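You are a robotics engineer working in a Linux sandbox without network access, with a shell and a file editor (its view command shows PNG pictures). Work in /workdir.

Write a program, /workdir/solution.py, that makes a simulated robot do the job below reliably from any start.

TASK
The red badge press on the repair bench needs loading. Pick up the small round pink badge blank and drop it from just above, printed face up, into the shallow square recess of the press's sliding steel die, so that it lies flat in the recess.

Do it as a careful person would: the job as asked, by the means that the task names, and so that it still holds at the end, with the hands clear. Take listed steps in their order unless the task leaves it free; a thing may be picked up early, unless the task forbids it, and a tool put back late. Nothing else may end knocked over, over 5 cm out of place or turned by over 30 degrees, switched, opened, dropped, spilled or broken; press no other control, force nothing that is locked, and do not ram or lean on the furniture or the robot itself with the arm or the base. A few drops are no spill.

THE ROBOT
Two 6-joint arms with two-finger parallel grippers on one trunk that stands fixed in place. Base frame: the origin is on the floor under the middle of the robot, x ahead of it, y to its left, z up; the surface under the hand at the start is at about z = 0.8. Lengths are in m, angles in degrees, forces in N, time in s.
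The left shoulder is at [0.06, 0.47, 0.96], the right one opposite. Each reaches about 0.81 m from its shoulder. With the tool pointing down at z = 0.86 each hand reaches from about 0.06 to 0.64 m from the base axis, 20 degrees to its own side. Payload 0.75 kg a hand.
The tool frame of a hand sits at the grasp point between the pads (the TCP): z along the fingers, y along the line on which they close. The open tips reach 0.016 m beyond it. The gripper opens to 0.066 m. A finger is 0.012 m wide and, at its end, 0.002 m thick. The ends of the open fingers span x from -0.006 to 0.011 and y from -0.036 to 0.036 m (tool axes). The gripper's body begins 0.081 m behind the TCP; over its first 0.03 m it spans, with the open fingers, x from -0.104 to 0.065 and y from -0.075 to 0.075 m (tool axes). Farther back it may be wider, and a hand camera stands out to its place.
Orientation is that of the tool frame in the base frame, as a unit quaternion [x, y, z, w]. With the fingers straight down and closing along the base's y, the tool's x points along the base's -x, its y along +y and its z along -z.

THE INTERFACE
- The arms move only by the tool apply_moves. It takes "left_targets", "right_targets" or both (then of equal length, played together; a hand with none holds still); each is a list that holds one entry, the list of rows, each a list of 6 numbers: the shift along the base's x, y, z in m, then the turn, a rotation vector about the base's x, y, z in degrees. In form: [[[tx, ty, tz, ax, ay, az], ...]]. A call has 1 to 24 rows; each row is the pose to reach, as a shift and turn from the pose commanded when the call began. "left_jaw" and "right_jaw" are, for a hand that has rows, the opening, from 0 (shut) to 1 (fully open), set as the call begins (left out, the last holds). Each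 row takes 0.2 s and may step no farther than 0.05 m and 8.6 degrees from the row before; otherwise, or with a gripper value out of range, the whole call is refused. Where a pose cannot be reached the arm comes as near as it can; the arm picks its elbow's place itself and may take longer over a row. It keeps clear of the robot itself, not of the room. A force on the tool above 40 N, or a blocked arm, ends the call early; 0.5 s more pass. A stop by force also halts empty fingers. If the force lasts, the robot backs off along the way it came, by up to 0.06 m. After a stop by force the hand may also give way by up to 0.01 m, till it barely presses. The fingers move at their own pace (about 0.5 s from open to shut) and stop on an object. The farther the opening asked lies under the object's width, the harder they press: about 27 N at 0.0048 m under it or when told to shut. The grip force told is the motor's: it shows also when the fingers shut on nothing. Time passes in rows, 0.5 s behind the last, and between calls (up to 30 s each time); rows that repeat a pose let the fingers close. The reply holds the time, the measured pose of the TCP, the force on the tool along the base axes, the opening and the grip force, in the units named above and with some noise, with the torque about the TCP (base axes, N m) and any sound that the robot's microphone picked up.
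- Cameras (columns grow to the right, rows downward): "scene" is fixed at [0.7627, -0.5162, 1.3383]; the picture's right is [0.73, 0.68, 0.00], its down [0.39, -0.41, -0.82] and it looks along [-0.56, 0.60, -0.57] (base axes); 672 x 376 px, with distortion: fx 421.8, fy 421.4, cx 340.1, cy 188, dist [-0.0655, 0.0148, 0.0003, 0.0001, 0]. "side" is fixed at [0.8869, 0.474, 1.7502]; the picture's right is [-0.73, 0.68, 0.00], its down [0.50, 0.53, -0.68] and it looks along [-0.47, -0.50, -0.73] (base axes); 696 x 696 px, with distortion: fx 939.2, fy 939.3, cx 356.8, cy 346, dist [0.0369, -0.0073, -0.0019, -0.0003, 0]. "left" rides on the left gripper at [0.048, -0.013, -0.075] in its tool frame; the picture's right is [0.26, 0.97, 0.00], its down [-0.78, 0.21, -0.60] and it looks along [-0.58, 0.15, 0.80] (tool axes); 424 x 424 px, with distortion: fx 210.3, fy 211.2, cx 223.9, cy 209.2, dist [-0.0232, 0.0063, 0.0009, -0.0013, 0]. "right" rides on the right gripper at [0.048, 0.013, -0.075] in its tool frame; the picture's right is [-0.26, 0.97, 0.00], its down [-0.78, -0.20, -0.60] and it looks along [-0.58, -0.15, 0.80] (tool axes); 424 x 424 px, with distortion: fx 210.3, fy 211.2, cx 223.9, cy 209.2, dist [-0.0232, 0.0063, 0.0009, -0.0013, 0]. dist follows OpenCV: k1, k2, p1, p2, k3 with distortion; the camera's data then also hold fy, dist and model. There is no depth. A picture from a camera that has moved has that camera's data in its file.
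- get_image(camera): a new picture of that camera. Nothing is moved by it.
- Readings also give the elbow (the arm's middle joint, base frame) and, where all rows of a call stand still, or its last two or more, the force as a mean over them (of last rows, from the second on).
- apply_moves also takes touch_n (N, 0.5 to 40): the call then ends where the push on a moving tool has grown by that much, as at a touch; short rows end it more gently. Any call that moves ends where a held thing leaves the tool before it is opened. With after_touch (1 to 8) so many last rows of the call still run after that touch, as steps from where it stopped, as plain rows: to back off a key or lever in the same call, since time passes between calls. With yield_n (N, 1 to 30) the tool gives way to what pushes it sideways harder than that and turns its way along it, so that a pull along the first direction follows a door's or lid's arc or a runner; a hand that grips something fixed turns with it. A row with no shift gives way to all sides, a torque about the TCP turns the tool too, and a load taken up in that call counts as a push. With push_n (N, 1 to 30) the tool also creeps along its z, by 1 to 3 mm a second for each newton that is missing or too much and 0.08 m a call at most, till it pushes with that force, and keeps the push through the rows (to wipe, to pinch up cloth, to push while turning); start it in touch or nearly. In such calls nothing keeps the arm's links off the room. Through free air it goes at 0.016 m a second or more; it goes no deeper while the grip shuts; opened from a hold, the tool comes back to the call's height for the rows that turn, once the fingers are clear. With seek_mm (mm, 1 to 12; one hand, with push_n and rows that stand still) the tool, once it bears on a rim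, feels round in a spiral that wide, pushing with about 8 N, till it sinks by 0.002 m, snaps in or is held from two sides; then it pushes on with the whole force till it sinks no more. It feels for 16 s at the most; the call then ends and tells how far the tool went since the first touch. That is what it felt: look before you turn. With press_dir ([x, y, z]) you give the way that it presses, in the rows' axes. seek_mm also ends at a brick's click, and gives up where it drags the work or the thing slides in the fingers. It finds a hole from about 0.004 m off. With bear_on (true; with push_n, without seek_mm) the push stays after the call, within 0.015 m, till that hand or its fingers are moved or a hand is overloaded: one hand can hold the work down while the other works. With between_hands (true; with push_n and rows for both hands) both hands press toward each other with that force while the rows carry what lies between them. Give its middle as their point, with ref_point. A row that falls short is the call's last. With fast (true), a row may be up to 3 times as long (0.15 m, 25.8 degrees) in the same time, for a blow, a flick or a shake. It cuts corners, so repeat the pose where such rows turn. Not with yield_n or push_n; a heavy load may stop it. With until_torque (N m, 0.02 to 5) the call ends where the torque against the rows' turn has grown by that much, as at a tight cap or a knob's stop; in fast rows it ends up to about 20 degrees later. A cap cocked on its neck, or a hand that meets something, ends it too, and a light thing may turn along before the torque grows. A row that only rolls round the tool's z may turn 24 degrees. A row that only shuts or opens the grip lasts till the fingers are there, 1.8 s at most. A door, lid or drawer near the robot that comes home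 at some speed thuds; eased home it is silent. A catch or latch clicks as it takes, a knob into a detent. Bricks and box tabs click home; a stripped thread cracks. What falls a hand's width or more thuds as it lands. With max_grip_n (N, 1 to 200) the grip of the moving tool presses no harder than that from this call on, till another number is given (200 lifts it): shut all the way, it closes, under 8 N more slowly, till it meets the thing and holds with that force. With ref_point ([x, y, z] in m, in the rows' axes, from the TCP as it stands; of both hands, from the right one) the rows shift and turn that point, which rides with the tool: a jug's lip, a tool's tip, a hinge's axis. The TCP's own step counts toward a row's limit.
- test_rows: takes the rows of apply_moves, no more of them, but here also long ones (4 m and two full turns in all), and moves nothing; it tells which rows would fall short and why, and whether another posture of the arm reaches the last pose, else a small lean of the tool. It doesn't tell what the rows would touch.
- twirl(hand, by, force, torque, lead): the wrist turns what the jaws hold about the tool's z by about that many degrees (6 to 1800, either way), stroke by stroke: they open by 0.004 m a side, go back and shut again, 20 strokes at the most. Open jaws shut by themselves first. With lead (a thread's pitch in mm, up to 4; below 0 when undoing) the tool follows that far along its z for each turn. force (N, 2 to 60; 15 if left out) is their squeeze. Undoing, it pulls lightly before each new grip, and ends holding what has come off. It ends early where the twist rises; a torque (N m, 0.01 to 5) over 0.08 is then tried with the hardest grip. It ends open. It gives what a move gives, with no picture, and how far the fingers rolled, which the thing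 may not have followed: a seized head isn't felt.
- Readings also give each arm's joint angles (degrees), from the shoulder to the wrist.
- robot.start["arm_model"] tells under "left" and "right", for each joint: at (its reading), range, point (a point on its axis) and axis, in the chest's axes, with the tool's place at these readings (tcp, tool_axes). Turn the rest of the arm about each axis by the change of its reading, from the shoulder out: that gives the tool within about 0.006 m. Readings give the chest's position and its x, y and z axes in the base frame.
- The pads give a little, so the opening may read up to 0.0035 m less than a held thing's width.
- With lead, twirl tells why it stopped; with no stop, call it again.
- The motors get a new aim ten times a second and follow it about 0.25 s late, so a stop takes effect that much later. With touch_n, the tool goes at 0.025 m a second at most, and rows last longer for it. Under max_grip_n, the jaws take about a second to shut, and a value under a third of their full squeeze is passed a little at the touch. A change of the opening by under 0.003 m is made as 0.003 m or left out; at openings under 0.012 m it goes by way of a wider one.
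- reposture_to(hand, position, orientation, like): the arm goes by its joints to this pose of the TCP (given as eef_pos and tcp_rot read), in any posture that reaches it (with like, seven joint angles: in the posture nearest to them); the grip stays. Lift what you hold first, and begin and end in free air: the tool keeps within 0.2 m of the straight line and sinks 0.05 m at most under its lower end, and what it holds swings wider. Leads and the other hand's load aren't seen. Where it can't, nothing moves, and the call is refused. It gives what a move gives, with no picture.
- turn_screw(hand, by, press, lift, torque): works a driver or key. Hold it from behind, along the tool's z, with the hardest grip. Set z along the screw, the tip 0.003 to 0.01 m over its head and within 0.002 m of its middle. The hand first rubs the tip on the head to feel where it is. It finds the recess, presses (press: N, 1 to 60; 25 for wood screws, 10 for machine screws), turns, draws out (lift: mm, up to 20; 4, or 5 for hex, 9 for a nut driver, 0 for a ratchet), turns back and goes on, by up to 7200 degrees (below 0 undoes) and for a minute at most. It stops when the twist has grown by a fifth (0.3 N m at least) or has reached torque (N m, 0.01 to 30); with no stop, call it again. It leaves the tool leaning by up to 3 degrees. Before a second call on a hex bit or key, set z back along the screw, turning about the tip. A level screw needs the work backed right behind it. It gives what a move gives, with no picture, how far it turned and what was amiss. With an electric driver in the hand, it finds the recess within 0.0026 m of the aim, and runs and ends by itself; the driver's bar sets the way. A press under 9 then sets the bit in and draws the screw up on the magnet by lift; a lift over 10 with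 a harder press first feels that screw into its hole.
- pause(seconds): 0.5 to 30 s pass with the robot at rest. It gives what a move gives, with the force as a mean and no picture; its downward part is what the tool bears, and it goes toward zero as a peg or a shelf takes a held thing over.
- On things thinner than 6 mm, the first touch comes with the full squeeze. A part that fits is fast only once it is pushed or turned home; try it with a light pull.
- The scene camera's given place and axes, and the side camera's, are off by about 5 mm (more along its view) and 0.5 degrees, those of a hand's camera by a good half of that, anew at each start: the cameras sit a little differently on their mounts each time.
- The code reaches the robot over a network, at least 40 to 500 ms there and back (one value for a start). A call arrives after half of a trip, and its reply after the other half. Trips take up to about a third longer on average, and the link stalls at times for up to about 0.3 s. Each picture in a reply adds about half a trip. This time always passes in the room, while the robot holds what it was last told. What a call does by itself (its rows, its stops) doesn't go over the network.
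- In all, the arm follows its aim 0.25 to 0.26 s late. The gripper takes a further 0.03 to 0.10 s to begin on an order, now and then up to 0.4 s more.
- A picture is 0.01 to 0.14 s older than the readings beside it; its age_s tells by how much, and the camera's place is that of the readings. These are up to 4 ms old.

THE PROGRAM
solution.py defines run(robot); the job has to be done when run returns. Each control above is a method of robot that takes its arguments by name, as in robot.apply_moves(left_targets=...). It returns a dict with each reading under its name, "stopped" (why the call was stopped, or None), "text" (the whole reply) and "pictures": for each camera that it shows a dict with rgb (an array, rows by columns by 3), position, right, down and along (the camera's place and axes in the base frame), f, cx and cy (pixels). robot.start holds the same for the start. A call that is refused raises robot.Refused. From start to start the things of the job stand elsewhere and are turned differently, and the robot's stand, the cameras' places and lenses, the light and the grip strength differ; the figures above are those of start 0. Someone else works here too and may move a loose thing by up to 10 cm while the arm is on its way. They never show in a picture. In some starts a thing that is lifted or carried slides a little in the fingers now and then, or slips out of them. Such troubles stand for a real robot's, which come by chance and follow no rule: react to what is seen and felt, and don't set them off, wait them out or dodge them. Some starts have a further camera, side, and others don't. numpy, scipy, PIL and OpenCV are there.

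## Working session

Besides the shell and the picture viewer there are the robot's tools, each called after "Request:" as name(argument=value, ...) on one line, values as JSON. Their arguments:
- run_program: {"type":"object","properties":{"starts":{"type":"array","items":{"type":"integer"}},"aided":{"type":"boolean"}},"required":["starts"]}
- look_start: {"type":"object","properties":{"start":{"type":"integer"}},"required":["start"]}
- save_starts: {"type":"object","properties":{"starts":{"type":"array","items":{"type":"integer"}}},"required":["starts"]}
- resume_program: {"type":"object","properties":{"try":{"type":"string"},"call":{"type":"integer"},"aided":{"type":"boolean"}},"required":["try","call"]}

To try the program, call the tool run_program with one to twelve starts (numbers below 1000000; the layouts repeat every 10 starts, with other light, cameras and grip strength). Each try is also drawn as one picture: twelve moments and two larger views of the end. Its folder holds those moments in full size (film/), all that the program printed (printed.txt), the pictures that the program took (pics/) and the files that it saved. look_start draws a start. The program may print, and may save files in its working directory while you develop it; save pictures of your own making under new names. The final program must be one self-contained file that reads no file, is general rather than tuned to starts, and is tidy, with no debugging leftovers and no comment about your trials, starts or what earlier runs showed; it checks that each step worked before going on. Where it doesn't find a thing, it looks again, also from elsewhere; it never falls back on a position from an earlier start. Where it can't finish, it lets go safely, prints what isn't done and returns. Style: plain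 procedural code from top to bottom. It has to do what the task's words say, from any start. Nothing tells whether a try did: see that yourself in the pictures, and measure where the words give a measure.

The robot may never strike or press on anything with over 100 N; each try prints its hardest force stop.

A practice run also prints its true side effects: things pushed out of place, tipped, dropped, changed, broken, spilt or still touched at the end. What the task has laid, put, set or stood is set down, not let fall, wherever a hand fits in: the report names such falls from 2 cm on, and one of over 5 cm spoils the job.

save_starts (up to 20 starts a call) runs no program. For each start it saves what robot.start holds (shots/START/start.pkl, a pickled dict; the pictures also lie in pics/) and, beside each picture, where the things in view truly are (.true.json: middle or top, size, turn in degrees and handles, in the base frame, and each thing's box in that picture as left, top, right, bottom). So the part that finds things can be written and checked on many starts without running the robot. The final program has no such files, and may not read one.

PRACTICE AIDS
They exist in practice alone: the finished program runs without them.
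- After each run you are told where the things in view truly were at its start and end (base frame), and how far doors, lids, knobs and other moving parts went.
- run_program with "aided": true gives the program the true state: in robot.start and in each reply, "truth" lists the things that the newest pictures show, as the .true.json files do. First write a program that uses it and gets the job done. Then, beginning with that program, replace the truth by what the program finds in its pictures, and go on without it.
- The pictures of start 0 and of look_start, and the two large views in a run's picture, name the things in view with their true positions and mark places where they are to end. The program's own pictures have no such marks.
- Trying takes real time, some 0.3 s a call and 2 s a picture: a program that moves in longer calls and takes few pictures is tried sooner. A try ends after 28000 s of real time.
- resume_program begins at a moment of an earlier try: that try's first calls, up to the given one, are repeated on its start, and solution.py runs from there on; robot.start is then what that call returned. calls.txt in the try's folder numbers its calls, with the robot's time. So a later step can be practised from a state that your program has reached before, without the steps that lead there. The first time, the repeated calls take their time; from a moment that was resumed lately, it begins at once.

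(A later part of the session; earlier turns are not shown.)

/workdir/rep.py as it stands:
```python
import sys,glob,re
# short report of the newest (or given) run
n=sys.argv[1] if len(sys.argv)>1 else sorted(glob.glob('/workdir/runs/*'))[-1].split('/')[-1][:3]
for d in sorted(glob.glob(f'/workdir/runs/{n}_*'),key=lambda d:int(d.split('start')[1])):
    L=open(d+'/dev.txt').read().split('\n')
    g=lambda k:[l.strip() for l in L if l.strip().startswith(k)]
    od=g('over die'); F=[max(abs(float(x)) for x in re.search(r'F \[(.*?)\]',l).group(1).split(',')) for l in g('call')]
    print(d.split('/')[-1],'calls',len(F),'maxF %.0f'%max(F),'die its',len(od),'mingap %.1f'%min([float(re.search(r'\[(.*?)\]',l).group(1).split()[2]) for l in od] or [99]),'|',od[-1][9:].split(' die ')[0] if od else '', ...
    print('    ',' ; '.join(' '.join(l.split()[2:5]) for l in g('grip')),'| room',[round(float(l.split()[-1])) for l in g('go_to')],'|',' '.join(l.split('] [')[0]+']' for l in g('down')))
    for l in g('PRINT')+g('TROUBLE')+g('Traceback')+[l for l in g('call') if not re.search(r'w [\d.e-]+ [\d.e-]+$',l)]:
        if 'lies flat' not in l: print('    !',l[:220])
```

Request:
run_program(starts=[112,113,114,115,116,117,118,119,120,121,122,123])

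```text
start 112: the program ran to its end; ended at 107 s after 63 calls; force stops 0; side effects: none; picture: runs/026_start112/film.png
truly, at the start (base frame, m): badge blank middle [0.489, -0.161, 0.802], turned -28.0 degrees; badge press die cup top [0.41, 0.11, 0.837], turned 0.0 degrees; badge press lever middle [0.41, 0.189, 1.139], turned to -0.0 degrees (shut 0.0, open 55.0); badge press ram middle [0.41, 0.225, 0.9], slid to 0.0 (shut 0.0, open 0.029); badge press die middle [0.41, 0.105, 0.829], slid to 0.0 (shut 0.0, open 0.115); badge press middle [0.41, 0.19, 0.895], turned 0.0 degrees; battery tester bay spring middle [0.545, -0.046, 0.827], slid to -0.0 (shut 0.0, open 0.003); flat batteries tray middle [0.56, 0.095, 0.808], turned -90.0 degrees; solder reel middle [0.56, 0.23, 0.813], turned -90.0 degrees; battery tester test button middle [0.57, -0.084, 0.829], slid to -0.0 (shut 0.0, open 0.002); battery tester middle [0.585, -0.065, 0.816], turned -90.0 degrees
truly, at the end (base frame, m): badge blank middle [0.41, 0.11, 0.839], turned 56.0 degrees; badge press die cup top [0.41, 0.11, 0.837], turned 0.0 degrees; badge press ram middle [0.41, 0.225, 0.9], slid to 0.0 (shut 0.0, open 0.029); badge press middle [0.41, 0.19, 0.895], turned 0.0 degrees; badge press die middle [0.41, 0.105, 0.829], slid to 0.0 (shut 0.0, open 0.115); badge press lever middle [0.41, 0.189, 1.139], turned to -0.0 degrees (shut 0.0, open 55.0); solder reel middle [0.56, 0.23, 0.813], turned -90.0 degrees; yellow patch cable middle [0.601, -0.26, 0.804]; grey patch cable middle [0.601, -0.41, 0.804]; flat batteries tray middle [0.56, 0.095, 0.808], turned -90.0 degrees; battery tester test button middle [0.57, -0.084, 0.829], slid to -0.0 (shut 0.0,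 open 0.002); battery tester bay spring middle [0.545, -0.046, 0.827], slid to -0.0 (shut 0.0, open 0.003); pedal board middle [0.58, 0.37, 0.81], turned -95.0 degrees; battery tester middle [0.585, -0.065, 0.816], turned -90.0 degrees
truly, parts that move: badge press lever turns from 0 (shut) to 55 (open) degrees: -0 at the start, -0 to -0 on the way, -0 at the end; badge press ram slides from 0 (shut) to 29 (open) mm: 0 at the start, 0 to 0 on the way, 0 at the end; badge press die slides from 0 (shut) to 115 (open) mm: 0 at the start, 0 to 0 on the way, 0 at the end; battery tester bay spring slides from 0 (shut) to 3 (open) mm: -0 at the start, -0 to -0 on the way, -0 at the end; battery tester test button slides from 0 (shut) to 2 (open) mm: -0 at the start, -0 to -0 on the way, -0 at the end
The blank lies flat in the die's recess, printed face up.

start 113: the program ran to its end; ended at 126 s after 75 calls; force stops 0; side effects: none; picture: runs/026_start113/film.png
truly, at the start (base frame, m): badge blank middle [0.419, -0.006, 0.802], turned 175.0 degrees; badge press die cup top [0.41, 0.11, 0.837], turned 0.0 degrees; badge press ram middle [0.41, 0.225, 0.9], slid to 0.0 (shut 0.0, open 0.029); badge press lever middle [0.41, 0.189, 1.139], turned to -0.0 degrees (shut 0.0, open 55.0); badge press middle [0.41, 0.19, 0.895], turned 0.0 degrees; badge press die middle [0.41, 0.105, 0.829], slid to 0.0 (shut 0.0, open 0.115); solder reel middle [0.56, 0.23, 0.813], turned -90.0 degrees; battery tester bay spring middle [0.545, -0.046, 0.827], slid to -0.0 (shut 0.0, open 0.003); flat batteries tray middle [0.56, 0.095, 0.808], turned -90.0 degrees; battery tester test button middle [0.57, -0.084, 0.829], slid to -0.0 (shut 0.0, open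 0.002); battery tester middle [0.585, -0.065, 0.816], turned -90.0 degrees; pedal board middle [0.58, 0.37, 0.81], turned -95.0 degrees; yellow patch cable middle [0.601, -0.26, 0.804]; brass tip cleaner middle [0.67, 0.21, 0.815], turned -90.0 degrees; battery middle [0.69, 0.101, 0.811], turned -90.0 degrees; battery middle [0.69, 0.067, 0.811], turned -90.0 degrees
truly, at the end (base frame, m): badge blank middle [0.41, 0.111, 0.839], turned -149.0 degrees; badge press die cup top [0.41, 0.11, 0.837], turned 0.0 degrees; badge press ram middle [0.41, 0.225, 0.9], slid to 0.0 (shut 0.0, open 0.029); badge press middle [0.41, 0.19, 0.895], turned 0.0 degrees; badge press die middle [0.41, 0.105, 0.829], slid to 0.0 (shut 0.0, open 0.115); badge press lever middle [0.41, 0.189, 1.139], turned to -0.0 degrees (shut 0.0, open 55.0); solder reel middle [0.56, 0.23, 0.813], turned -90.0 degrees; yellow patch cable middle [0.601, -0.26, 0.804]; grey patch cable middle [0.601, -0.41, 0.804]; flat batteries tray middle [0.56, 0.095, 0.808], turned -90.0 degrees; pedal board middle [0.58, 0.37, 0.81], turned -95.0 degrees; battery tester test button middle [0.57, -0.084, 0.829], slid to -0.0 (shut 0.0, open 0.002); battery tester bay spring middle [0.545, -0.046, 0.827], slid to -0.0 (shut 0.0, open 0.003); battery tester middle [0.585, -0.065, 0.816], turned -90.0 degrees
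truly, parts that move: badge press ram slides from 0 (shut) to 29 (open) mm: 0 at the start, 0 to 0 on the way, 0 at the end; badge press lever turns from 0 (shut) to 55 (open) degrees: -0 at the start, -0 to -0 on the way, -0 at the end; badge press die slides from 0 (shut) to 115 (open) mm: 0 at the start, 0 to 0 on the way, 0 at the end; battery tester bay spring slides from 0 (shut) to 3 (open) mm: -0 at the start, -0 to -0 on the way, -0 at the end; battery tester test button slides from 0 (shut) to 2 (open) mm: -0 at the start, -0 to -0 on the way, -0 at the end
Trying again: the blank is not where it was seen.
The blank lies flat in the die's recess, printed face up.

start 114: the program ran to its end; ended at 120 s after 68 calls; force stops 0; side effects: none; picture: runs/026_start114/film.png
truly, at the start (base frame, m): badge blank middle [0.51, -0.015, 0.802], turned -116.0 degrees; badge press die cup top [0.46, 0.11, 0.837], turned 0.0 degrees; badge press lever middle [0.46, 0.189, 1.139], turned to -0.0 degrees (shut 0.0, open 55.0); badge press ram middle [0.46, 0.225, 0.9], slid to 0.0 (shut 0.0, open 0.029); badge press middle [0.46, 0.19, 0.895], turned 0.0 degrees; badge press die middle [0.46, 0.105, 0.829], slid to 0.0 (shut 0.0, open 0.115); solder reel middle [0.61, 0.23, 0.813], turned -90.0 degrees; battery tester bay spring middle [0.595, -0.046, 0.827], slid to -0.0 (shut 0.0, open 0.003); battery tester test button middle [0.62, -0.084, 0.829], slid to -0.0 (shut 0.0, open 0.002); flat batteries tray middle [0.61, 0.095, 0.808], turned -90.0 degrees; pedal board middle [0.63, 0.37, 0.81], turned -95.0 degrees; battery tester middle [0.635, -0.065, 0.816], turned -90.0 degrees; yellow patch cable middle [0.651, -0.26, 0.804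]; brass tip cleaner middle [0.72, 0.21, 0.815], turned -90.0 degrees; battery middle [0.74, 0.101, 0.811], turned -90.0 degrees; weak valves tray middle [0.61, 0.53, 0.808], turned -90.0 degrees
truly, at the end (base frame, m): badge blank middle [0.46, 0.11, 0.839], turned -46.0 degrees; badge press die cup top [0.46, 0.11, 0.837], turned 0.0 degrees; badge press ram middle [0.46, 0.225, 0.9], slid to 0.0 (shut 0.0, open 0.029); badge press middle [0.46, 0.19, 0.895], turned 0.0 degrees; badge press die middle [0.46, 0.105, 0.829], slid to 0.0 (shut 0.0, open 0.115); badge press lever middle [0.46, 0.189, 1.139], turned to -0.0 degrees (shut 0.0, open 55.0); solder reel middle [0.61, 0.23, 0.813], turned -90.0 degrees; flat batteries tray middle [0.61, 0.095, 0.808], turned -90.0 degrees; pedal board middle [0.63, 0.37, 0.81], turned -95.0 degrees; yellow patch cable middle [0.651, -0.26, 0.804]; grey patch cable middle [0.651, -0.41, 0.804]; battery tester bay spring middle [0.595, -0.046, 0.827], slid to -0.0 (shut 0.0, open 0.003); battery tester test button middle [0.62, -0.084, 0.829], slid to -0.0 (shut 0.0, open 0.002)
truly, parts that move: badge press lever turns from 0 (shut) to 55 (open) degrees: -0 at the start, -0 to -0 on the way, -0 at the end; badge press ram slides from 0 (shut) to 29 (open) mm: 0 at the start, 0 to 0 on the way, 0 at the end; badge press die slides from 0 (shut) to 115 (open) mm: 0 at the start, 0 to 0 on the way, 0 at the end; battery tester bay spring slides from 0 (shut) to 3 (open) mm: -0 at the start, -0 to -0 on the way, -0 at the end; battery tester test button slides from 0 (shut) to 2 (open) mm: -0 at the start, -0 to -0 on the way, -0 at the end
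Trying again: the blank is not where it was seen.
The blank lies flat in the die's recess, printed face up.

start 115: the program ran to its end; ended at 67 s after 41 calls; force stops 0; side effects: none; picture: runs/026_start115/film.png
truly, at the start (base frame, m): badge blank middle [0.307, -0.093, 0.802], turned 93.0 degrees; badge press die cup top [0.41, 0.11, 0.837], turned 0.0 degrees; badge press lever middle [0.41, 0.189, 1.139], turned to -0.0 degrees (shut 0.0, open 55.0); badge press ram middle [0.41, 0.225, 0.9], slid to 0.0 (shut 0.0, open 0.029); badge press middle [0.41, 0.19, 0.895], turned 0.0 degrees; badge press die middle [0.41, 0.105, 0.829], slid to 0.0 (shut 0.0, open 0.115); solder reel middle [0.56, 0.23, 0.813], turned -90.0 degrees; battery tester bay spring middle [0.545, -0.046, 0.827], slid to -0.0 (shut 0.0, open 0.003); flat batteries tray middle [0.56, 0.095, 0.808], turned -90.0 degrees; battery tester test button middle [0.57, -0.084, 0.829], slid to -0.0 (shut 0.0, open 0.002); battery tester middle [0.585, -0.065, 0.816], turned -90.0 degrees
truly, at the end (base frame, m): badge blank middle [0.409, 0.111, 0.839], turned 140.0 degrees; badge press die cup top [0.41, 0.11, 0.837], turned 0.0 degrees; badge press ram middle [0.41, 0.225, 0.9], slid to 0.0 (shut 0.0, open 0.029); badge press middle [0.41, 0.19, 0.895], turned 0.0 degrees; badge press die middle [0.41, 0.105, 0.829], slid to 0.0 (shut 0.0, open 0.115); badge press lever middle [0.41, 0.189, 1.139], turned to -0.0 degrees (shut 0.0, open 55.0); solder reel middle [0.56, 0.23, 0.813], turned -90.0 degrees; yellow patch cable middle [0.601, -0.26, 0.804]; grey patch cable middle [0.601, -0.41, 0.804]; flat batteries tray middle [0.56, 0.095, 0.808], turned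 -90.0 degrees; battery tester test button middle [0.57, -0.084, 0.829], slid to -0.0 (shut 0.0, open 0.002); battery tester bay spring middle [0.545, -0.046, 0.827], slid to -0.0 (shut 0.0, open 0.003); pedal board middle [0.58, 0.37, 0.81], turned -95.0 degrees; battery tester middle [0.585, -0.065, 0.816], turned -90.0 degrees
truly, parts that move: badge press lever turns from 0 (shut) to 55 (open) degrees: -0 at the start, -0 to -0 on the way, -0 at the end; badge press ram slides from 0 (shut) to 29 (open) mm: 0 at the start, 0 to 0 on the way, 0 at the end; badge press die slides from 0 (shut) to 115 (open) mm: 0 at the start, 0 to 0 on the way, 0 at the end; battery tester bay spring slides from 0 (shut) to 3 (open) mm: -0 at the start, -0 to -0 on the way, -0 at the end; battery tester test button slides from 0 (shut) to 2 (open) mm: -0 at the start, -0 to -0 on the way, -0 at the end
The blank lies flat in the die's recess, printed face up.

start 116: the program ran to its end; ended at 106 s after 56 calls; force stops 0; side effects: none; picture: runs/026_start116/film.png
truly, at the start (base frame, m): badge blank middle [0.371, -0.101, 0.802], turned -2.0 degrees; badge press die cup top [0.41, 0.11, 0.837], turned 0.0 degrees; badge press ram middle [0.41, 0.225, 0.9], slid to 0.0 (shut 0.0, open 0.029); badge press lever middle [0.41, 0.189, 1.139], turned to -0.0 degrees (shut 0.0, open 55.0); badge press die middle [0.41, 0.105, 0.829], slid to 0.0 (shut 0.0, open 0.115); badge press middle [0.41, 0.19, 0.895], turned 0.0 degrees; flat batteries tray middle [0.56, 0.095, 0.808], turned -90.0 degrees; solder reel middle [0.56, 0.23, 0.813], turned -90.0 degrees; battery tester bay spring middle [0.545, -0.046, 0.827], slid to -0.0 (shut 0.0,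 open 0.003); battery tester test button middle [0.57, -0.084, 0.829], slid to -0.0 (shut 0.0, open 0.002); battery tester middle [0.585, -0.065, 0.816], turned -90.0 degrees; brass tip cleaner middle [0.67, 0.21, 0.815], turned -90.0 degrees; pedal board middle [0.58, 0.37, 0.81], turned -95.0 degrees; battery middle [0.69, 0.101, 0.811], turned -90.0 degrees; battery middle [0.69, 0.067, 0.811], turned -90.0 degrees; battery tray middle [0.69, 0.05, 0.807], turned -90.0 degrees
truly, at the end (base frame, m): badge blank middle [0.41, 0.11, 0.839], turned 75.0 degrees; badge press die cup top [0.41, 0.11, 0.837], turned 0.0 degrees; badge press ram middle [0.41, 0.225, 0.9], slid to 0.0 (shut 0.0, open 0.029); badge press middle [0.41, 0.19, 0.895], turned 0.0 degrees; badge press die middle [0.41, 0.105, 0.829], slid to 0.0 (shut 0.0, open 0.115); badge press lever middle [0.41, 0.189, 1.139], turned to -0.0 degrees (shut 0.0, open 55.0); solder reel middle [0.56, 0.23, 0.813], turned -90.0 degrees; yellow patch cable middle [0.601, -0.26, 0.804]; grey patch cable middle [0.601, -0.41, 0.804]; flat batteries tray middle [0.56, 0.095, 0.808], turned -90.0 degrees; battery tester test button middle [0.57, -0.084, 0.829], slid to -0.0 (shut 0.0, open 0.002); battery tester bay spring middle [0.545, -0.046, 0.827], slid to -0.0 (shut 0.0, open 0.003); pedal board middle [0.58, 0.37, 0.81], turned -95.0 degrees; battery tester middle [0.585, -0.065, 0.816], turned -90.0 degrees
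truly, parts that move: badge press ram slides from 0 (shut) to 29 (open) mm: 0 at the start, 0 to 0 on the way, 0 at the end; badge press lever turns from 0 (shut) to 55 (open) degrees: -0 at the start, -0 to -0 on the way, -0 at the end; badge press die slides from 0 (shut) to 115 (open) mm: 0 at the start, 0 to 0 on the way, 0 at the end; battery tester bay spring slides from 0 (shut) to 3 (open) mm: -0 at the start, -0 to -0 on the way, -0 at the end; battery tester test button slides from 0 (shut) to 2 (open) mm: -0 at the start, -0 to -0 on the way, -0 at the end
The blank lies flat in the die's recess, printed face up.

start 117: the program ran to its end; ended at 68 s after 41 calls; force stops 0; side effects: none; picture: runs/026_start117/film.png
truly, at the start (base frame, m): badge blank middle [0.394, 0.029, 0.802], turned 73.0 degrees; badge press die cup top [0.41, 0.16, 0.837], turned 0.0 degrees; badge press ram middle [0.41, 0.275, 0.9], slid to 0.0 (shut 0.0, open 0.029); badge press lever middle [0.41, 0.239, 1.139], turned to -0.0 degrees (shut 0.0, open 55.0); badge press middle [0.41, 0.24, 0.895], turned 0.0 degrees; badge press die middle [0.41, 0.155, 0.829], slid to 0.0 (shut 0.0, open 0.115); solder reel middle [0.56, 0.28, 0.813], turned -90.0 degrees; battery tester bay spring middle [0.545, 0.004, 0.827], slid to -0.0 (shut 0.0, open 0.003); battery tester test button middle [0.57, -0.034, 0.829], slid to -0.0 (shut 0.0, open 0.002); pedal board middle [0.58, 0.42, 0.81], turned -95.0 degrees; battery tester middle [0.585, -0.015, 0.816], turned -90.0 degrees; flat batteries tray middle [0.56, 0.145, 0.808], turned -90.0 degrees; brass tip cleaner middle [0.67, 0.26, 0.815], turned -90.0 degrees; yellow patch cable middle [0.601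, -0.21, 0.804]; weak valves tray middle [0.56, 0.58, 0.808], turned -90.0 degrees; preamp board middle [0.7, 0.42, 0.81], turned -86.0 degrees
truly, at the end (base frame, m): badge blank middle [0.41, 0.16, 0.839], turned 135.0 degrees; badge press die cup top [0.41, 0.16, 0.837], turned 0.0 degrees; badge press ram middle [0.41, 0.275, 0.9], slid to 0.0 (shut 0.0, open 0.029); badge press middle [0.41, 0.24, 0.895], turned 0.0 degrees; badge press die middle [0.41, 0.155, 0.829], slid to 0.0 (shut 0.0, open 0.115); badge press lever middle [0.41, 0.239, 1.139], turned to -0.0 degrees (shut 0.0, open 55.0); solder reel middle [0.56, 0.28, 0.813], turned -90.0 degrees; grey patch cable middle [0.601, -0.36, 0.804]; flat batteries tray middle [0.56, 0.145, 0.808], turned -90.0 degrees; yellow patch cable middle [0.601, -0.21, 0.804]; pedal board middle [0.58, 0.42, 0.81], turned -95.0 degrees; cassette middle [0.57, -0.56, 0.804], turned -98.0 degrees; battery tester bay spring middle [0.545, 0.004, 0.827], slid to -0.0 (shut 0.0, open 0.003); battery tester test button middle [0.57, -0.034, 0.829], slid to -0.0 (shut 0.0, open 0.002)
truly, parts that move: badge press ram slides from 0 (shut) to 29 (open) mm: 0 at the start, 0 to 0 on the way, 0 at the end; badge press lever turns from 0 (shut) to 55 (open) degrees: -0 at the start, -0 to -0 on the way, -0 at the end; badge press die slides from 0 (shut) to 115 (open) mm: 0 at the start, 0 to 0 on the way, 0 at the end; battery tester bay spring slides from 0 (shut) to 3 (open) mm: -0 at the start, -0 to -0 on the way, -0 at the end; battery tester test button slides from 0 (shut) to 2 (open) mm: -0 at the start, -0 to -0 on the way, -0 at the end
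The blank lies flat in the die's recess, printed face up.

start 118: the program ran to its end; ended at 108 s after 55 calls; force stops 0; side effects: none; picture: runs/026_start118/film.png
truly, at the start (base frame, m): badge blank middle [0.407, -0.06, 0.802], turned -91.0 degrees; badge press die cup top [0.41, 0.16, 0.837], turned 0.0 degrees; badge press lever middle [0.41, 0.239, 1.139], turned to -0.0 degrees (shut 0.0, open 55.0); badge press ram middle [0.41, 0.275, 0.9], slid to 0.0 (shut 0.0, open 0.029); badge press die middle [0.41, 0.155, 0.829], slid to 0.0 (shut 0.0, open 0.115); badge press middle [0.41, 0.24, 0.895], turned 0.0 degrees; battery tester bay spring middle [0.545, 0.004, 0.827], slid to -0.0 (shut 0.0, open 0.003); battery tester test button middle [0.57, -0.034, 0.829], slid to -0.0 (shut 0.0, open 0.002); battery tester middle [0.585, -0.015, 0.816], turned -90.0 degrees; flat batteries tray middle [0.56, 0.145, 0.808], turned -90.0 degrees; yellow patch cable middle [0.601, -0.21, 0.804]; solder reel middle [0.56, 0.28, 0.813], turned -90.0 degrees
truly, at the end (base frame, m): badge blank middle [0.41, 0.16, 0.839], turned -27.0 degrees; badge press die cup top [0.41, 0.16, 0.837], turned 0.0 degrees; badge press ram middle [0.41, 0.275, 0.9], slid to 0.0 (shut 0.0, open 0.029); badge press middle [0.41, 0.24, 0.895], turned 0.0 degrees; badge press die middle [0.41, 0.155, 0.829], slid to 0.0 (shut 0.0, open 0.115); badge press lever middle [0.41, 0.239, 1.139], turned to -0.0 degrees (shut 0.0, open 55.0); solder reel middle [0.56, 0.28, 0.813], turned -90.0 degrees; grey patch cable middle [0.601, -0.36, 0.804]; yellow patch cable middle [0.601, -0.21, 0.804]; flat batteries tray middle [0.56, 0.145, 0.808], turned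 -90.0 degrees; pedal board middle [0.58, 0.42, 0.81], turned -95.0 degrees; cassette middle [0.57, -0.56, 0.804], turned -98.0 degrees; battery tester bay spring middle [0.545, 0.004, 0.827], slid to -0.0 (shut 0.0, open 0.003); battery tester test button middle [0.57, -0.034, 0.829], slid to -0.0 (shut 0.0, open 0.002)
truly, parts that move: badge press lever turns from 0 (shut) to 55 (open) degrees: -0 at the start, -0 to -0 on the way, -0 at the end; badge press ram slides from 0 (shut) to 29 (open) mm: 0 at the start, 0 to 0 on the way, 0 at the end; badge press die slides from 0 (shut) to 115 (open) mm: 0 at the start, 0 to 0 on the way, 0 at the end; battery tester bay spring slides from 0 (shut) to 3 (open) mm: -0 at the start, -0 to -0 on the way, -0 at the end; battery tester test button slides from 0 (shut) to 2 (open) mm: -0 at the start, -0 to -0 on the way, -0 at the end
The blank lies flat in the die's recess, printed face up.

start 119: the program ran to its end; ended at 143 s after 76 calls; force stops 0; side effects: none; picture: runs/026_start119/film.png
truly, at the start (base frame, m): badge blank middle [0.503, -0.177, 0.802], turned -148.0 degrees; badge press die cup top [0.46, 0.06, 0.837], turned 0.0 degrees; badge press ram middle [0.46, 0.175, 0.9], slid to 0.0 (shut 0.0, open 0.029); badge press lever middle [0.46, 0.139, 1.139], turned to -0.0 degrees (shut 0.0, open 55.0); badge press die middle [0.46, 0.055, 0.829], slid to 0.0 (shut 0.0, open 0.115); badge press middle [0.46, 0.14, 0.895], turned 0.0 degrees; battery tester bay spring middle [0.595, -0.096, 0.827], slid to -0.0 (shut 0.0, open 0.003); battery tester test button middle [0.62, -0.134, 0.829], slid to -0.0 (shut 0.0, open 0.002); battery tester middle [0.635, -0.115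, 0.816], turned -90.0 degrees; flat batteries tray middle [0.61, 0.045, 0.808], turned -90.0 degrees; solder reel middle [0.61, 0.18, 0.813], turned -90.0 degrees; yellow patch cable middle [0.651, -0.31, 0.804]; pedal board middle [0.63, 0.32, 0.81], turned -95.0 degrees; brass tip cleaner middle [0.72, 0.16, 0.815], turned -90.0 degrees; battery middle [0.74, -0.051, 0.811], turned -90.0 degrees; grey patch cable middle [0.651, -0.46, 0.804]
truly, at the end (base frame, m): badge blank middle [0.459, 0.06, 0.839], turned -82.0 degrees; badge press die cup top [0.46, 0.06, 0.837], turned 0.0 degrees; badge press ram middle [0.46, 0.175, 0.9], slid to 0.0 (shut 0.0, open 0.029); badge press middle [0.46, 0.14, 0.895], turned 0.0 degrees; badge press die middle [0.46, 0.055, 0.829], slid to 0.0 (shut 0.0, open 0.115); badge press lever middle [0.46, 0.139, 1.139], turned to -0.0 degrees (shut 0.0, open 55.0); solder reel middle [0.61, 0.18, 0.813], turned -90.0 degrees; flat batteries tray middle [0.61, 0.045, 0.808], turned -90.0 degrees; pedal board middle [0.63, 0.32, 0.81], turned -95.0 degrees; yellow patch cable middle [0.651, -0.31, 0.804]; battery tester bay spring middle [0.595, -0.096, 0.827], slid to -0.0 (shut 0.0, open 0.003); battery tester test button middle [0.62, -0.134, 0.829], slid to -0.0 (shut 0.0, open 0.002); grey patch cable middle [0.651, -0.46, 0.804]
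truly, parts that move: badge press ram slides from 0 (shut) to 29 (open) mm: 0 at the start, 0 to 0 on the way, 0 at the end; badge press lever turns from 0 (shut) to 55 (open) degrees: -0 at the start, -0 to -0 on the way, -0 at the end; badge press die slides from 0 (shut) to 115 (open) mm: 0 at the start, 0 to 0 on the way, 0 at the end; battery tester bay spring slides from 0 (shut) to 3 (open) mm: -0 at the start, -0 to -0 on the way, -0 at the end; battery tester test button slides from 0 (shut) to 2 (open) mm: -0 at the start, -0 to -0 on the way, -0 at the end
Trying again: the left arm stopped: stopped in row 21 (left hand): the held thing left the tool; the commanded pose is now the measured one.
Trying again: the blank is no longer in the hand.
The blank lies flat in the die's recess, printed face up.

start 120: the program ran to its end; ended at 115 s after 66 calls; force stops 0; side effects: none; picture: runs/026_start120/film.png
truly, at the start (base frame, m): badge blank middle [0.47, -0.202, 0.802], turned 85.0 degrees; badge press die cup top [0.41, 0.11, 0.837], turned 0.0 degrees; badge press lever middle [0.41, 0.189, 1.139], turned to -0.0 degrees (shut 0.0, open 55.0); badge press ram middle [0.41, 0.225, 0.9], slid to 0.0 (shut 0.0, open 0.029); badge press die middle [0.41, 0.105, 0.829], slid to 0.0 (shut 0.0, open 0.115); badge press middle [0.41, 0.19, 0.895], turned 0.0 degrees; battery tester test button middle [0.57, -0.084, 0.829], slid to -0.0 (shut 0.0, open 0.002); battery tester bay spring middle [0.545, -0.046, 0.827], slid to -0.0 (shut 0.0, open 0.003); yellow patch cable middle [0.601, -0.26, 0.804]; battery tester middle [0.585, -0.065, 0.816], turned -90.0 degrees; flat batteries tray middle [0.56, 0.095, 0.808], turned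 -90.0 degrees; grey patch cable middle [0.601, -0.41, 0.804]; solder reel middle [0.56, 0.23, 0.813], turned -90.0 degrees; yellow patch plug middle [0.74, -0.235, 0.807], turned -97.0 degrees
truly, at the end (base frame, m): badge blank middle [0.41, 0.109, 0.839], turned 166.0 degrees; badge press die cup top [0.41, 0.11, 0.837], turned 0.0 degrees; badge press ram middle [0.41, 0.225, 0.9], slid to 0.0 (shut 0.0, open 0.029); badge press middle [0.41, 0.19, 0.895], turned 0.0 degrees; badge press die middle [0.41, 0.105, 0.829], slid to 0.0 (shut 0.0, open 0.115); badge press lever middle [0.41, 0.189, 1.139], turned to -0.0 degrees (shut 0.0, open 55.0); solder reel middle [0.56, 0.23, 0.813], turned -90.0 degrees; yellow patch cable middle [0.601, -0.26, 0.804]; grey patch cable middle [0.601, -0.41, 0.804]; flat batteries tray middle [0.56, 0.095, 0.808], turned -90.0 degrees; battery tester test button middle [0.57, -0.084, 0.829], slid to -0.0 (shut 0.0, open 0.002); pedal board middle [0.58, 0.37, 0.81], turned -95.0 degrees; battery tester bay spring middle [0.545, -0.046, 0.827], slid to -0.0 (shut 0.0, open 0.003); battery tester middle [0.585, -0.065, 0.816], turned -90.0 degrees
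truly, parts that move: badge press lever turns from 0 (shut) to 55 (open) degrees: -0 at the start, -0 to -0 on the way, -0 at the end; badge press ram slides from 0 (shut) to 29 (open) mm: 0 at the start, 0 to 0 on the way, 0 at the end; badge press die slides from 0 (shut) to 115 (open) mm: 0 at the start, 0 to 0 on the way, 0 at the end; battery tester test button slides from 0 (shut) to 2 (open) mm: -0 at the start, -0 to -0 on the way, -0 at the end; battery tester bay spring slides from 0 (shut) to 3 (open) mm: -0 at the start, -0 to -0 on the way, -0 at the end
Trying again: the blank is not where it was seen.
The blank lies flat in the die's recess, printed face up.

start 121: the program ran to its end; ended at 90 s after 52 calls; force stops 0; side effects: none; picture: runs/026_start121/film.png
truly, at the start (base frame, m): badge blank middle [0.352, -0.094, 0.802], turned -146.0 degrees; badge press die cup top [0.41, 0.11, 0.837], turned 0.0 degrees; badge press lever middle [0.41, 0.189, 1.139], turned to -0.0 degrees (shut 0.0, open 55.0); badge press ram middle [0.41, 0.225, 0.9], slid to 0.0 (shut 0.0, open 0.029); badge press middle [0.41, 0.19, 0.895], turned 0.0 degrees; badge press die middle [0.41, 0.105, 0.829], slid to 0.0 (shut 0.0, open 0.115); battery tester bay spring middle [0.545, -0.046, 0.827], slid to -0.0 (shut 0.0, open 0.003); solder reel middle [0.56, 0.23, 0.813], turned -90.0 degrees; flat batteries tray middle [0.56, 0.095, 0.808], turned -90.0 degrees; battery tester test button middle [0.57, -0.084, 0.829], slid to -0.0 (shut 0.0, open 0.002); battery tester middle [0.585, -0.065, 0.816], turned -90.0 degrees
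truly, at the end (base frame, m): badge blank middle [0.41, 0.11, 0.839], turned -118.0 degrees; badge press die cup top [0.41, 0.11, 0.837], turned 0.0 degrees; badge press ram middle [0.41, 0.225, 0.9], slid to 0.0 (shut 0.0, open 0.029); badge press middle [0.41, 0.19, 0.895], turned 0.0 degrees; badge press die middle [0.41, 0.105, 0.829], slid to 0.0 (shut 0.0, open 0.115); badge press lever middle [0.41, 0.189, 1.139], turned to -0.0 degrees (shut 0.0, open 55.0); solder reel middle [0.56, 0.23, 0.813], turned -90.0 degrees; yellow patch cable middle [0.601, -0.26, 0.804]; flat batteries tray middle [0.56, 0.095, 0.808], turned -90.0 degrees; grey patch cable middle [0.601, -0.41, 0.804]; pedal board middle [0.58, 0.37, 0.81], turned -95.0 degrees; battery tester test button middle [0.57, -0.084, 0.829], slid to -0.0 (shut 0.0, open 0.002); battery tester bay spring middle [0.545, -0.046, 0.827], slid to -0.0 (shut 0.0, open 0.003); battery tester middle [0.585, -0.065, 0.816], turned -90.0 degrees
truly, parts that move: badge press lever turns from 0 (shut) to 55 (open) degrees: -0 at the start, -0 to -0 on the way, -0 at the end; badge press ram slides from 0 (shut) to 29 (open) mm: 0 at the start, 0 to 0 on the way, 0 at the end; badge press die slides from 0 (shut) to 115 (open) mm: 0 at the start, 0 to 0 on the way, 0 at the end; battery tester bay spring slides from 0 (shut) to 3 (open) mm: -0 at the start, -0 to -0 on the way, -0 at the end; battery tester test button slides from 0 (shut) to 2 (open) mm: -0 at the start, -0 to -0 on the way, -0 at the end
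Trying again: the blank is not where it was seen.
The blank lies flat in the die's recess, printed face up.

start 122: the program ran to its end; ended at 114 s after 58 calls; force stops 0; side effects: none; picture: runs/026_start122/film.png
truly, at the start (base frame, m): badge blank middle [0.489, -0.161, 0.802], turned -28.0 degrees; badge press die cup top [0.41, 0.11, 0.837], turned 0.0 degrees; badge press ram middle [0.41, 0.225, 0.9], slid to 0.0 (shut 0.0, open 0.029); badge press lever middle [0.41, 0.189, 1.139], turned to -0.0 degrees (shut 0.0, open 55.0); badge press die middle [0.41, 0.105, 0.829], slid to 0.0 (shut 0.0, open 0.115); badge press middle [0.41, 0.19, 0.895], turned 0.0 degrees; flat batteries tray middle [0.56, 0.095, 0.808], turned -90.0 degrees; solder reel middle [0.56, 0.23, 0.813], turned -90.0 degrees; battery tester bay spring middle [0.545, -0.046, 0.827], slid to -0.0 (shut 0.0, open 0.003); battery tester test button middle [0.57, -0.084, 0.829], slid to -0.0 (shut 0.0, open 0.002); battery tester middle [0.585, -0.065, 0.816], turned -90.0 degrees; yellow patch cable middle [0.601, -0.26, 0.804]; brass tip cleaner middle [0.67, 0.21, 0.815], turned -90.0 degrees; pedal board middle [0.58, 0.37, 0.81], turned -95.0 degrees; battery middle [0.69, 0.101, 0.811], turned -90.0 degrees; battery middle [0.69, 0.067, 0.811], turned -90.0 degrees
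truly, at the end (base frame, m): badge blank middle [0.41, 0.11, 0.839], turned 44.0 degrees; badge press die cup top [0.41, 0.11, 0.837], turned 0.0 degrees; badge press ram middle [0.41, 0.225, 0.9], slid to 0.0 (shut 0.0, open 0.029); badge press middle [0.41, 0.19, 0.895], turned 0.0 degrees; badge press die middle [0.41, 0.105, 0.829], slid to 0.0 (shut 0.0, open 0.115); badge press lever middle [0.41, 0.189, 1.139], turned to -0.0 degrees (shut 0.0, open 55.0); solder reel middle [0.56, 0.23, 0.813], turned -90.0 degrees; yellow patch cable middle [0.601, -0.26, 0.804]; grey patch cable middle [0.601, -0.41, 0.804]; flat batteries tray middle [0.56, 0.095, 0.808], turned -90.0 degrees; battery tester test button middle [0.57, -0.084, 0.829], slid to -0.0 (shut 0.0, open 0.002); battery tester bay spring middle [0.545, -0.046, 0.827], slid to -0.0 (shut 0.0, open 0.003); pedal board middle [0.58, 0.37, 0.81], turned -95.0 degrees; battery tester middle [0.585, -0.065, 0.816], turned -90.0 degrees
truly, parts that move: badge press ram slides from 0 (shut) to 29 (open) mm: 0 at the start, 0 to 0 on the way, 0 at the end; badge press lever turns from 0 (shut) to 55 (open) degrees: -0 at the start, -0 to -0 on the way, -0 at the end; badge press die slides from 0 (shut) to 115 (open) mm: 0 at the start, 0 to 0 on the way, 0 at the end; battery tester bay spring slides from 0 (shut) to 3 (open) mm: -0 at the start, -0 to -0 on the way, -0 at the end; battery tester test button slides from 0 (shut) to 2 (open) mm: -0 at the start, -0 to -0 on the way, -0 at the end
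Trying again: the right arm stopped: stopped in row 6 (right hand): the held thing left the tool; the commanded pose is now the measured one.
Trying again: the blank is no longer in the hand.
The blank lies flat in the die's recess, printed face up.

start 123: the program ran to its end; ended at 94 s after 56 calls; force stops 0; side effects: none; picture: runs/026_start123/film.png
truly, at the start (base frame, m): badge blank middle [0.419, -0.006, 0.802], turned 175.0 degrees; badge press die cup top [0.41, 0.11, 0.837], turned 0.0 degrees; badge press lever middle [0.41, 0.189, 1.139], turned to -0.0 degrees (shut 0.0, open 55.0); badge press ram middle [0.41, 0.225, 0.9], slid to 0.0 (shut 0.0, open 0.029); badge press middle [0.41, 0.19, 0.895], turned 0.0 degrees; badge press die middle [0.41, 0.105, 0.829], slid to 0.0 (shut 0.0, open 0.115); battery tester test button middle [0.57, -0.084, 0.829], slid to -0.0 (shut 0.0, open 0.002); battery tester middle [0.585, -0.065, 0.816], turned -90.0 degrees; flat batteries tray middle [0.56, 0.095, 0.808], turned -90.0 degrees; solder reel middle [0.56, 0.23, 0.813], turned -90.0 degrees; yellow patch cable middle [0.601, -0.26, 0.804]; battery middle [0.69, -0.001, 0.811], turned -90.0 degrees; battery middle [0.69, 0.033, 0.811], turned -90.0 degrees; felt bench block middle [0.715, -0.055, 0.812], turned -90.0 degrees; pedal board middle [0.58, 0.37, 0.81], turned -95.0 degrees
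truly, at the end (base frame, m): badge blank middle [0.41, 0.11, 0.839], turned -162.0 degrees; badge press die cup top [0.41, 0.11, 0.837], turned 0.0 degrees; badge press ram middle [0.41, 0.225, 0.9], slid to 0.0 (shut 0.0, open 0.029); badge press middle [0.41, 0.19, 0.895], turned 0.0 degrees; badge press die middle [0.41, 0.105, 0.829], slid to 0.0 (shut 0.0, open 0.115); badge press lever middle [0.41, 0.189, 1.139], turned to -0.0 degrees (shut 0.0, open 55.0); solder reel middle [0.56, 0.23, 0.813], turned -90.0 degrees; yellow patch cable middle [0.601, -0.26, 0.804]; grey patch cable middle [0.601, -0.41, 0.804]; flat batteries tray middle [0.56, 0.095, 0.808], turned -90.0 degrees; battery tester test button middle [0.57, -0.084, 0.829], slid to -0.0 (shut 0.0, open 0.002); pedal board middle [0.58, 0.37, 0.81], turned -95.0 degrees; battery tester bay spring middle [0.545, -0.046, 0.827], slid to -0.0 (shut 0.0, open 0.003); battery tester middle [0.585, -0.065, 0.816], turned -90.0 degrees
truly, parts that move: badge press lever turns from 0 (shut) to 55 (open) degrees: -0 at the start, -0 to -0 on the way, -0 at the end; badge press ram slides from 0 (shut) to 29 (open) mm: 0 at the start, 0 to 0 on the way, 0 at the end; badge press die slides from 0 (shut) to 115 (open) mm: 0 at the start, 0 to 0 on the way, 0 at the end; battery tester test button slides from 0 (shut) to 2 (open) mm: -0 at the start, -0 to -0 on the way, -0 at the end; battery tester bay spring slides from 0 (shut) to 3 (open) mm: -0 at the start, -0 to -0 on the way, -0 at the end
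The blank lies flat in the die's recess, printed face up.
```

View /workdir/runs/026_start119/film.png

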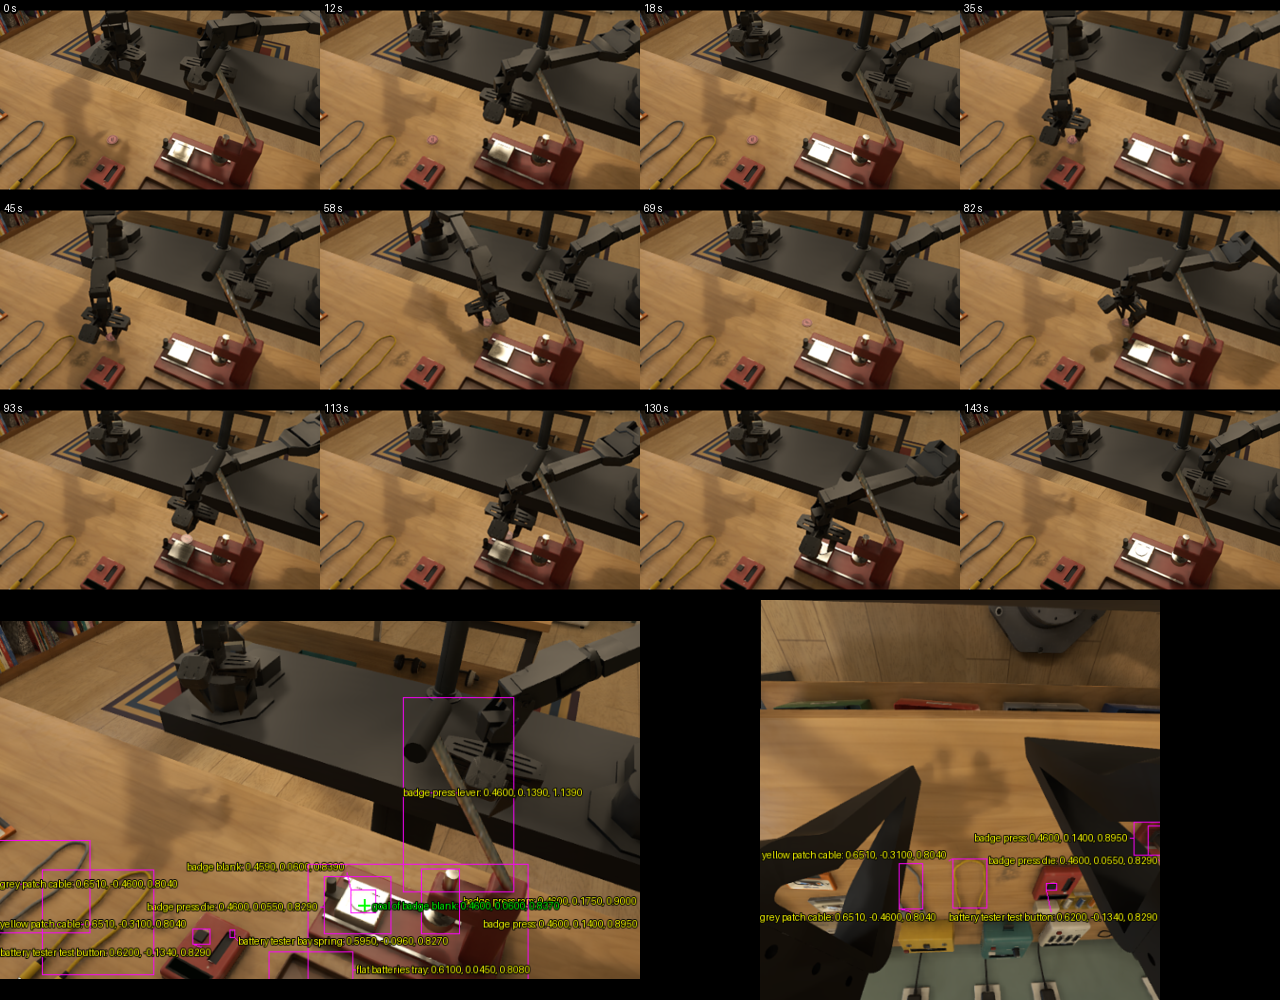

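```bash
cd /workdir; python rep.py 026 | cut -c1-220 | head -120
```

```text
026_start112 calls 35 maxF 18 die its 6 mingap 2.3 | [ 0.08 -0.29  2.44] tilt 1.277 | lies [ 0.21  0.32 -2.81] [0.06 0.  ]
     right 15.14 0 ; left -32.7 0 | room [191, 31, 32, 29, 166, 70, 29, 2] | down [-1.07 -0.47  0.6 ] down [1.42 1.07 0.19]
026_start113 calls 40 maxF 25 die its 9 mingap 2.1 | [0.04 0.28 2.08] tilt 1.031 | lies [ 0.25  0.7  -3.06] [-0.25 -0.01]
     right 61.56 6 ; left -33.18 0 ; left -37.68 12 | room [178, -8, 31, 36, 25, 71, 31, 50, 70, 12] | down [ 0.24 -0.36  0.18] down [-0.73 -0.61 -0.37]
    ! PRINT Trying again: the blank is not where it was seen.
026_start114 calls 38 maxF 22 die its 7 mingap 0.9 | [ 0.09 -0.02  3.73] tilt 0.3103 | lies [ 0.17  0.27 -2.87] [-0.2  -0.06]
     right 25.51 21 ; right 21.26 9 ; left -28.56 0 | room [214, -12, 37, 45, 21, 31, 73, 34, 10] | down [ 1.27 -0.59 -2.17] down [-0.62 -1.61 -0.21] down [-0.58  0.46  0.19]
    ! PRINT Trying again: the blank is not where it was seen.
026_start115 calls 22 maxF 26 die its 5 mingap 1.6 | [-0.35  0.23  1.61] tilt 1.898 | lies [-0.42  0.73 -3.01] [-0.39  0.11]
     left -46.86 15 | room [189, 3, 31, 34, 68, 2] | down [ 1.5   2.78 -0.96] down [ 1.22  2.59 -0.38]
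026_start116 calls 31 maxF 16 die its 5 mingap 3.2 | [-0.09  0.07  3.22] tilt 1.08 | lies [-0.36  0.33 -2.81] [0.04 0.11]
     right 20.08 0 ; left -31.97 0 | room [185, -4, 30, 33, 95, 73, 30, 13] | down [-0.48  1.02 -0.06] down [-0.4  -0.21  0.08]
026_start117 calls 22 maxF 24 die its 5 mingap 2.6 | [ 0.36 -0.02  2.61] tilt 0.9628 | lies [ 0.57 -0.39 -2.84] [-0.36 -0.07]
     left -63.38 0 | room [174, -5, 29, 38, 24, 11] | down [-1.24  1.55 -0.3 ]
026_start118 calls 31 maxF 19 die its 4 mingap 2.8 | [-0.17  0.29  2.76] tilt 1.217 | lies [ 0.23  0.12 -3.26] [-0.75 -0.09]
     right 29.46 0 ; left -33.23 0 | room [222, 17, 30, 37, 95, 110, 60, 13] | down [-0.7  -0.61  0.37] down [-0.79  0.36 -0.05]
026_start119 calls 42 maxF 22 die its 5 mingap 0.3 | [-0.34 -0.23  3.6 ] tilt 0.3689 | lies [-0.3   0.03 -2.87] [ 0.22 -0.02]
     right 13.06 0 ; left -30.56 6 ; left -0.8144 0 | room [191, 18, 37, 44, 130, 74, 31, 20, 10] | down [0.32 0.69 0.15] down [ 0.7   0.35 -0.17] down [ 0.62 -0.55 -0.38]
    ! PRINT Trying again: the left arm stopped: stopped in row 21 (left hand): the held thing left the tool; the commanded pose is now the measured one.
    ! PRINT Trying again: the blank is no longer in the hand.
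    ! call 46 t 92.5 F [7.5, -8.0, 2.0] w 0 26.2 stopped in row 21 (left hand): the held thing left the tool; the commanded pose is now the measured one
026_start120 calls 36 maxF 22 die its 5 mingap 3.5 | [ 0.23 -0.36  3.7 ] tilt 0.7291 | lies [ 0.27 -0.55 -2.9 ] [-0.16 -0.08]
     right 14.14 0 ; left -32.91 0 ; left -37.24 6 | room [281, 27, 30, 37, 186, 72, 31, 47, 69, 7] | down [-0.07 -0.58  0.72] down [ 0.06  0.16 -0.2 ]
    ! PRINT Trying again: the blank is not where it was seen.
026_start121 calls 27 maxF 22 die its 7 mingap 2.1 | [0.01 0.04 2.28] tilt 0.5911 | lies [ 0.18 -0.3  -2.91] [-0.4  -0.08]
     right 22.17 0 ; left -29.2 0 | room [179, -9, 28, 45, 93, 112, 35, 5] | down [ 0.9   0.28 -0.  ]
    ! PRINT Trying again: the blank is not where it was seen.
026_start122 calls 32 maxF 21 die its 6 mingap 2.3 | [-0.2   0.08  2.27] tilt 1.694 | lies [-0.08  0.11 -2.92] [-0.2   0.01]
     right 16.12 0 ; left -35.47 6 | room [201, -15, 29, 35, 158, 103, 64, 7] | down [ 1.68  0.87 -0.47] down [ 1.85 -0.55 -0.13]
    ! PRINT Trying again: the right arm stopped: stopped in row 6 (right hand): the held thing left the tool; the commanded pose is now the measured one.
    ! PRINT Trying again: the blank is no longer in the hand.
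    ! call 24 t 51 F [2.8, 5.1, 1.9] w 0 15.2 stopped in row 6 (right hand): the held thing left the tool; the commanded pose is now the measured one
026_start123 calls 31 maxF 22 die its 5 mingap 2.1 | [-0.02 -0.08  2.23] tilt 0.5596 | lies [-0.17  0.35 -2.83] [0.06 0.  ]
     right 72.05 6 ; left -33.19 0 | room [169, -20, 31, 37, 26, 72, 30, 11] | down [0.52 0.06 0.37] down [-0.33  0.35  0.41]
```

```bash
cd /workdir && cat t8.py; sed -n 1,25p runs/026_start123/dev.txt | cut -c1-250
```

```text
from util import *
import os,time,sys
exec(open('solution.py').read())
from multiprocessing import Pool
def one(s):
    if not os.path.exists(f'shots/{s}/start.pkl'): return None
    d,T=load(s); c=np.array(T['badge press die cup']['top']); P=frame(c+[0,0,0.003])
    L,R=make_hand(d,'left'),make_hand(d,'right'); pic=d['pictures']
    F=[make_view(pic[k]) for k in FIXED_CAMERAS]; Hs=[hand_view(h,pic[h['name']],True) for h in (L,R)]
    res=[]
    for views in (F+Hs,F[:1]+Hs):
        r,_=spot_press(views,(0.45,0.1),0.3,0.015,np.arange(-30,31,15)); r,sc=spot_press(views,r[:3,3],0.024,0.004,heading_of(r)+np.arange(-12,13,4))
        res.append((r,sc))
    rng=np.random.default_rng(s); worst=9; t=time.time(); kinds=set()
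    c0=clearances(L,[L['pose']],0.066,P)[0]
    for k in range(8):
        r=res[k%2][0]
        if k>1: r=frame(np.r_[rng.normal(0,0.01,2),rng.normal(0,0.004)])@r
        route=plan_route(L,r,rest_pose(L,r)); cl=clearances(L,through([L['pose'],*route],0.005,8),0.066,P)
        worst=min(worst,cl.min()); kinds.add((len(route),*((route[1]-route[0])[1:3,3].round(2).tolist() if len(route)>4 else ())))
    return s,[((r[:2,3]-c[:2])*1e3).round().tolist()+[round(heading_of(r)),round(sc,2)] for r,sc in res],c0,worst,kinds,(time.time()-t)/8
if __name__=='__main__':
    out=[o for o in Pool(os.cpu_count()).map(one,range(100)) if o]
    for s,e,c0,w,kinds,t in out:
        if w<c0-0.002 or c0<0.012 or max(abs(x) for r in e for x in r[:2])>20 or min(r[3] for r in e)<0.36: print(s,e,'start %.0f worst %.0f'%(c0*1e3,w*1e3),kinds)
    E=np.array([o[1] for o in out]); print('err sd',E[...,:3].std(0),'max',abs(E[...,:3]).max(0),'min score',E[...,3].min(0),'t',np.mean([o[5] for o in out]))
    print('start clearance pct',np.percentile([o[2] for o in out],[0,10,50,90])*1e3)
VIEW 0 left call 0 
VIEW 1 right call 0 
rough press [409. 108. 840.] 0 0.6591
go_to 3 room 169.4
   call 1 t 4.2 F [0.4, 2.7, 4.8] w 0.0661 0  
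follow right 13 at [ 259.4 -320.7  968.5] miss [ 0.5  0.9 -8.6] q [ 0.8   1.16  0.71 -0.93 -1.32  1.13] drv [-1.  -1.   1.   0.8 -1.  -1. ] sag [0. 0. 0. 0. 0. 0.] slk [0.17 1.2  0.3  0.15 0.2  0.15]
go_to 5 room -19.5
   call 2 t 9.8 F [3.3, -8.6, -3.0] w 0.0661 0  
follow left 21 at [206.7 230.5 919.8] miss [ 2.3 -2.5  0.2] q [-0.3   0.34 -0.41  0.27 -0.32 -0.2 ] drv [ 1.   1.   1.  -0.3 -1.   1. ] sag [0. 0. 0. 0. 0. 0.] slk [0.17 1.2  0.3  0.15 0.2  0.15]
VIEW 2 left call 3 
rough press [409. 108. 840.] 0 0.5822
go_to 5 room 30.65
   call 4 t 14.1 F [-6.3, 8.0, -3.7] w 0.0661 0.2  
follow left 13 at [347.2  85.5 892. ] miss [ 1.8 -2.5  8. ] q [ 0.01 -0.31 -1.08 -0.    0.82  0.01] drv [-1.    1.   -1.    0.86  1.   -1.  ] sag [-0.2   0.22 -0.27  0.18 -0.21 -0.13] slk [0.09 1.32 0.16 0.12 0.31 0.08]
VIEW 3 left call 5 
    share 0.8556 1
press [411.17 105.88 842.12] [ 0.56 -1.35 -1.75]
VIEW 4 left call 6 
go_to 4 room 36.9
   call 7 t 19 F [-2.3, 6.2, -0.2] w 0.0661 0  
follow left 16 at [214.3 231.7 926.8] miss [-0.58 -0.26 -6.8 ] q [ 0.04  1.05  0.35  0.15 -0.76 -0.29] drv [-1.   -1.    1.   -0.03  1.   -1.  ] sag [-0.19  0.01 -0.97  0.18  0.33 -0.13] slk [0.09 1.21 0.54 0.12 0.36 0.08]
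spots [(np.float64(0.23), array([415., -12., 804.])), (np.float64(0.84), array([372.,  48., 804.])), (np.float64(2.06), array([424.,  48., 804.]))]
grip 38.3 right 72.05 6 [  14.8  -111.24  -36.43] [0. 0.]
go_to 3 room 26.43
   call 10 t 25 F [-7.5, -10.7, -1.3] w 0.056 0  
```

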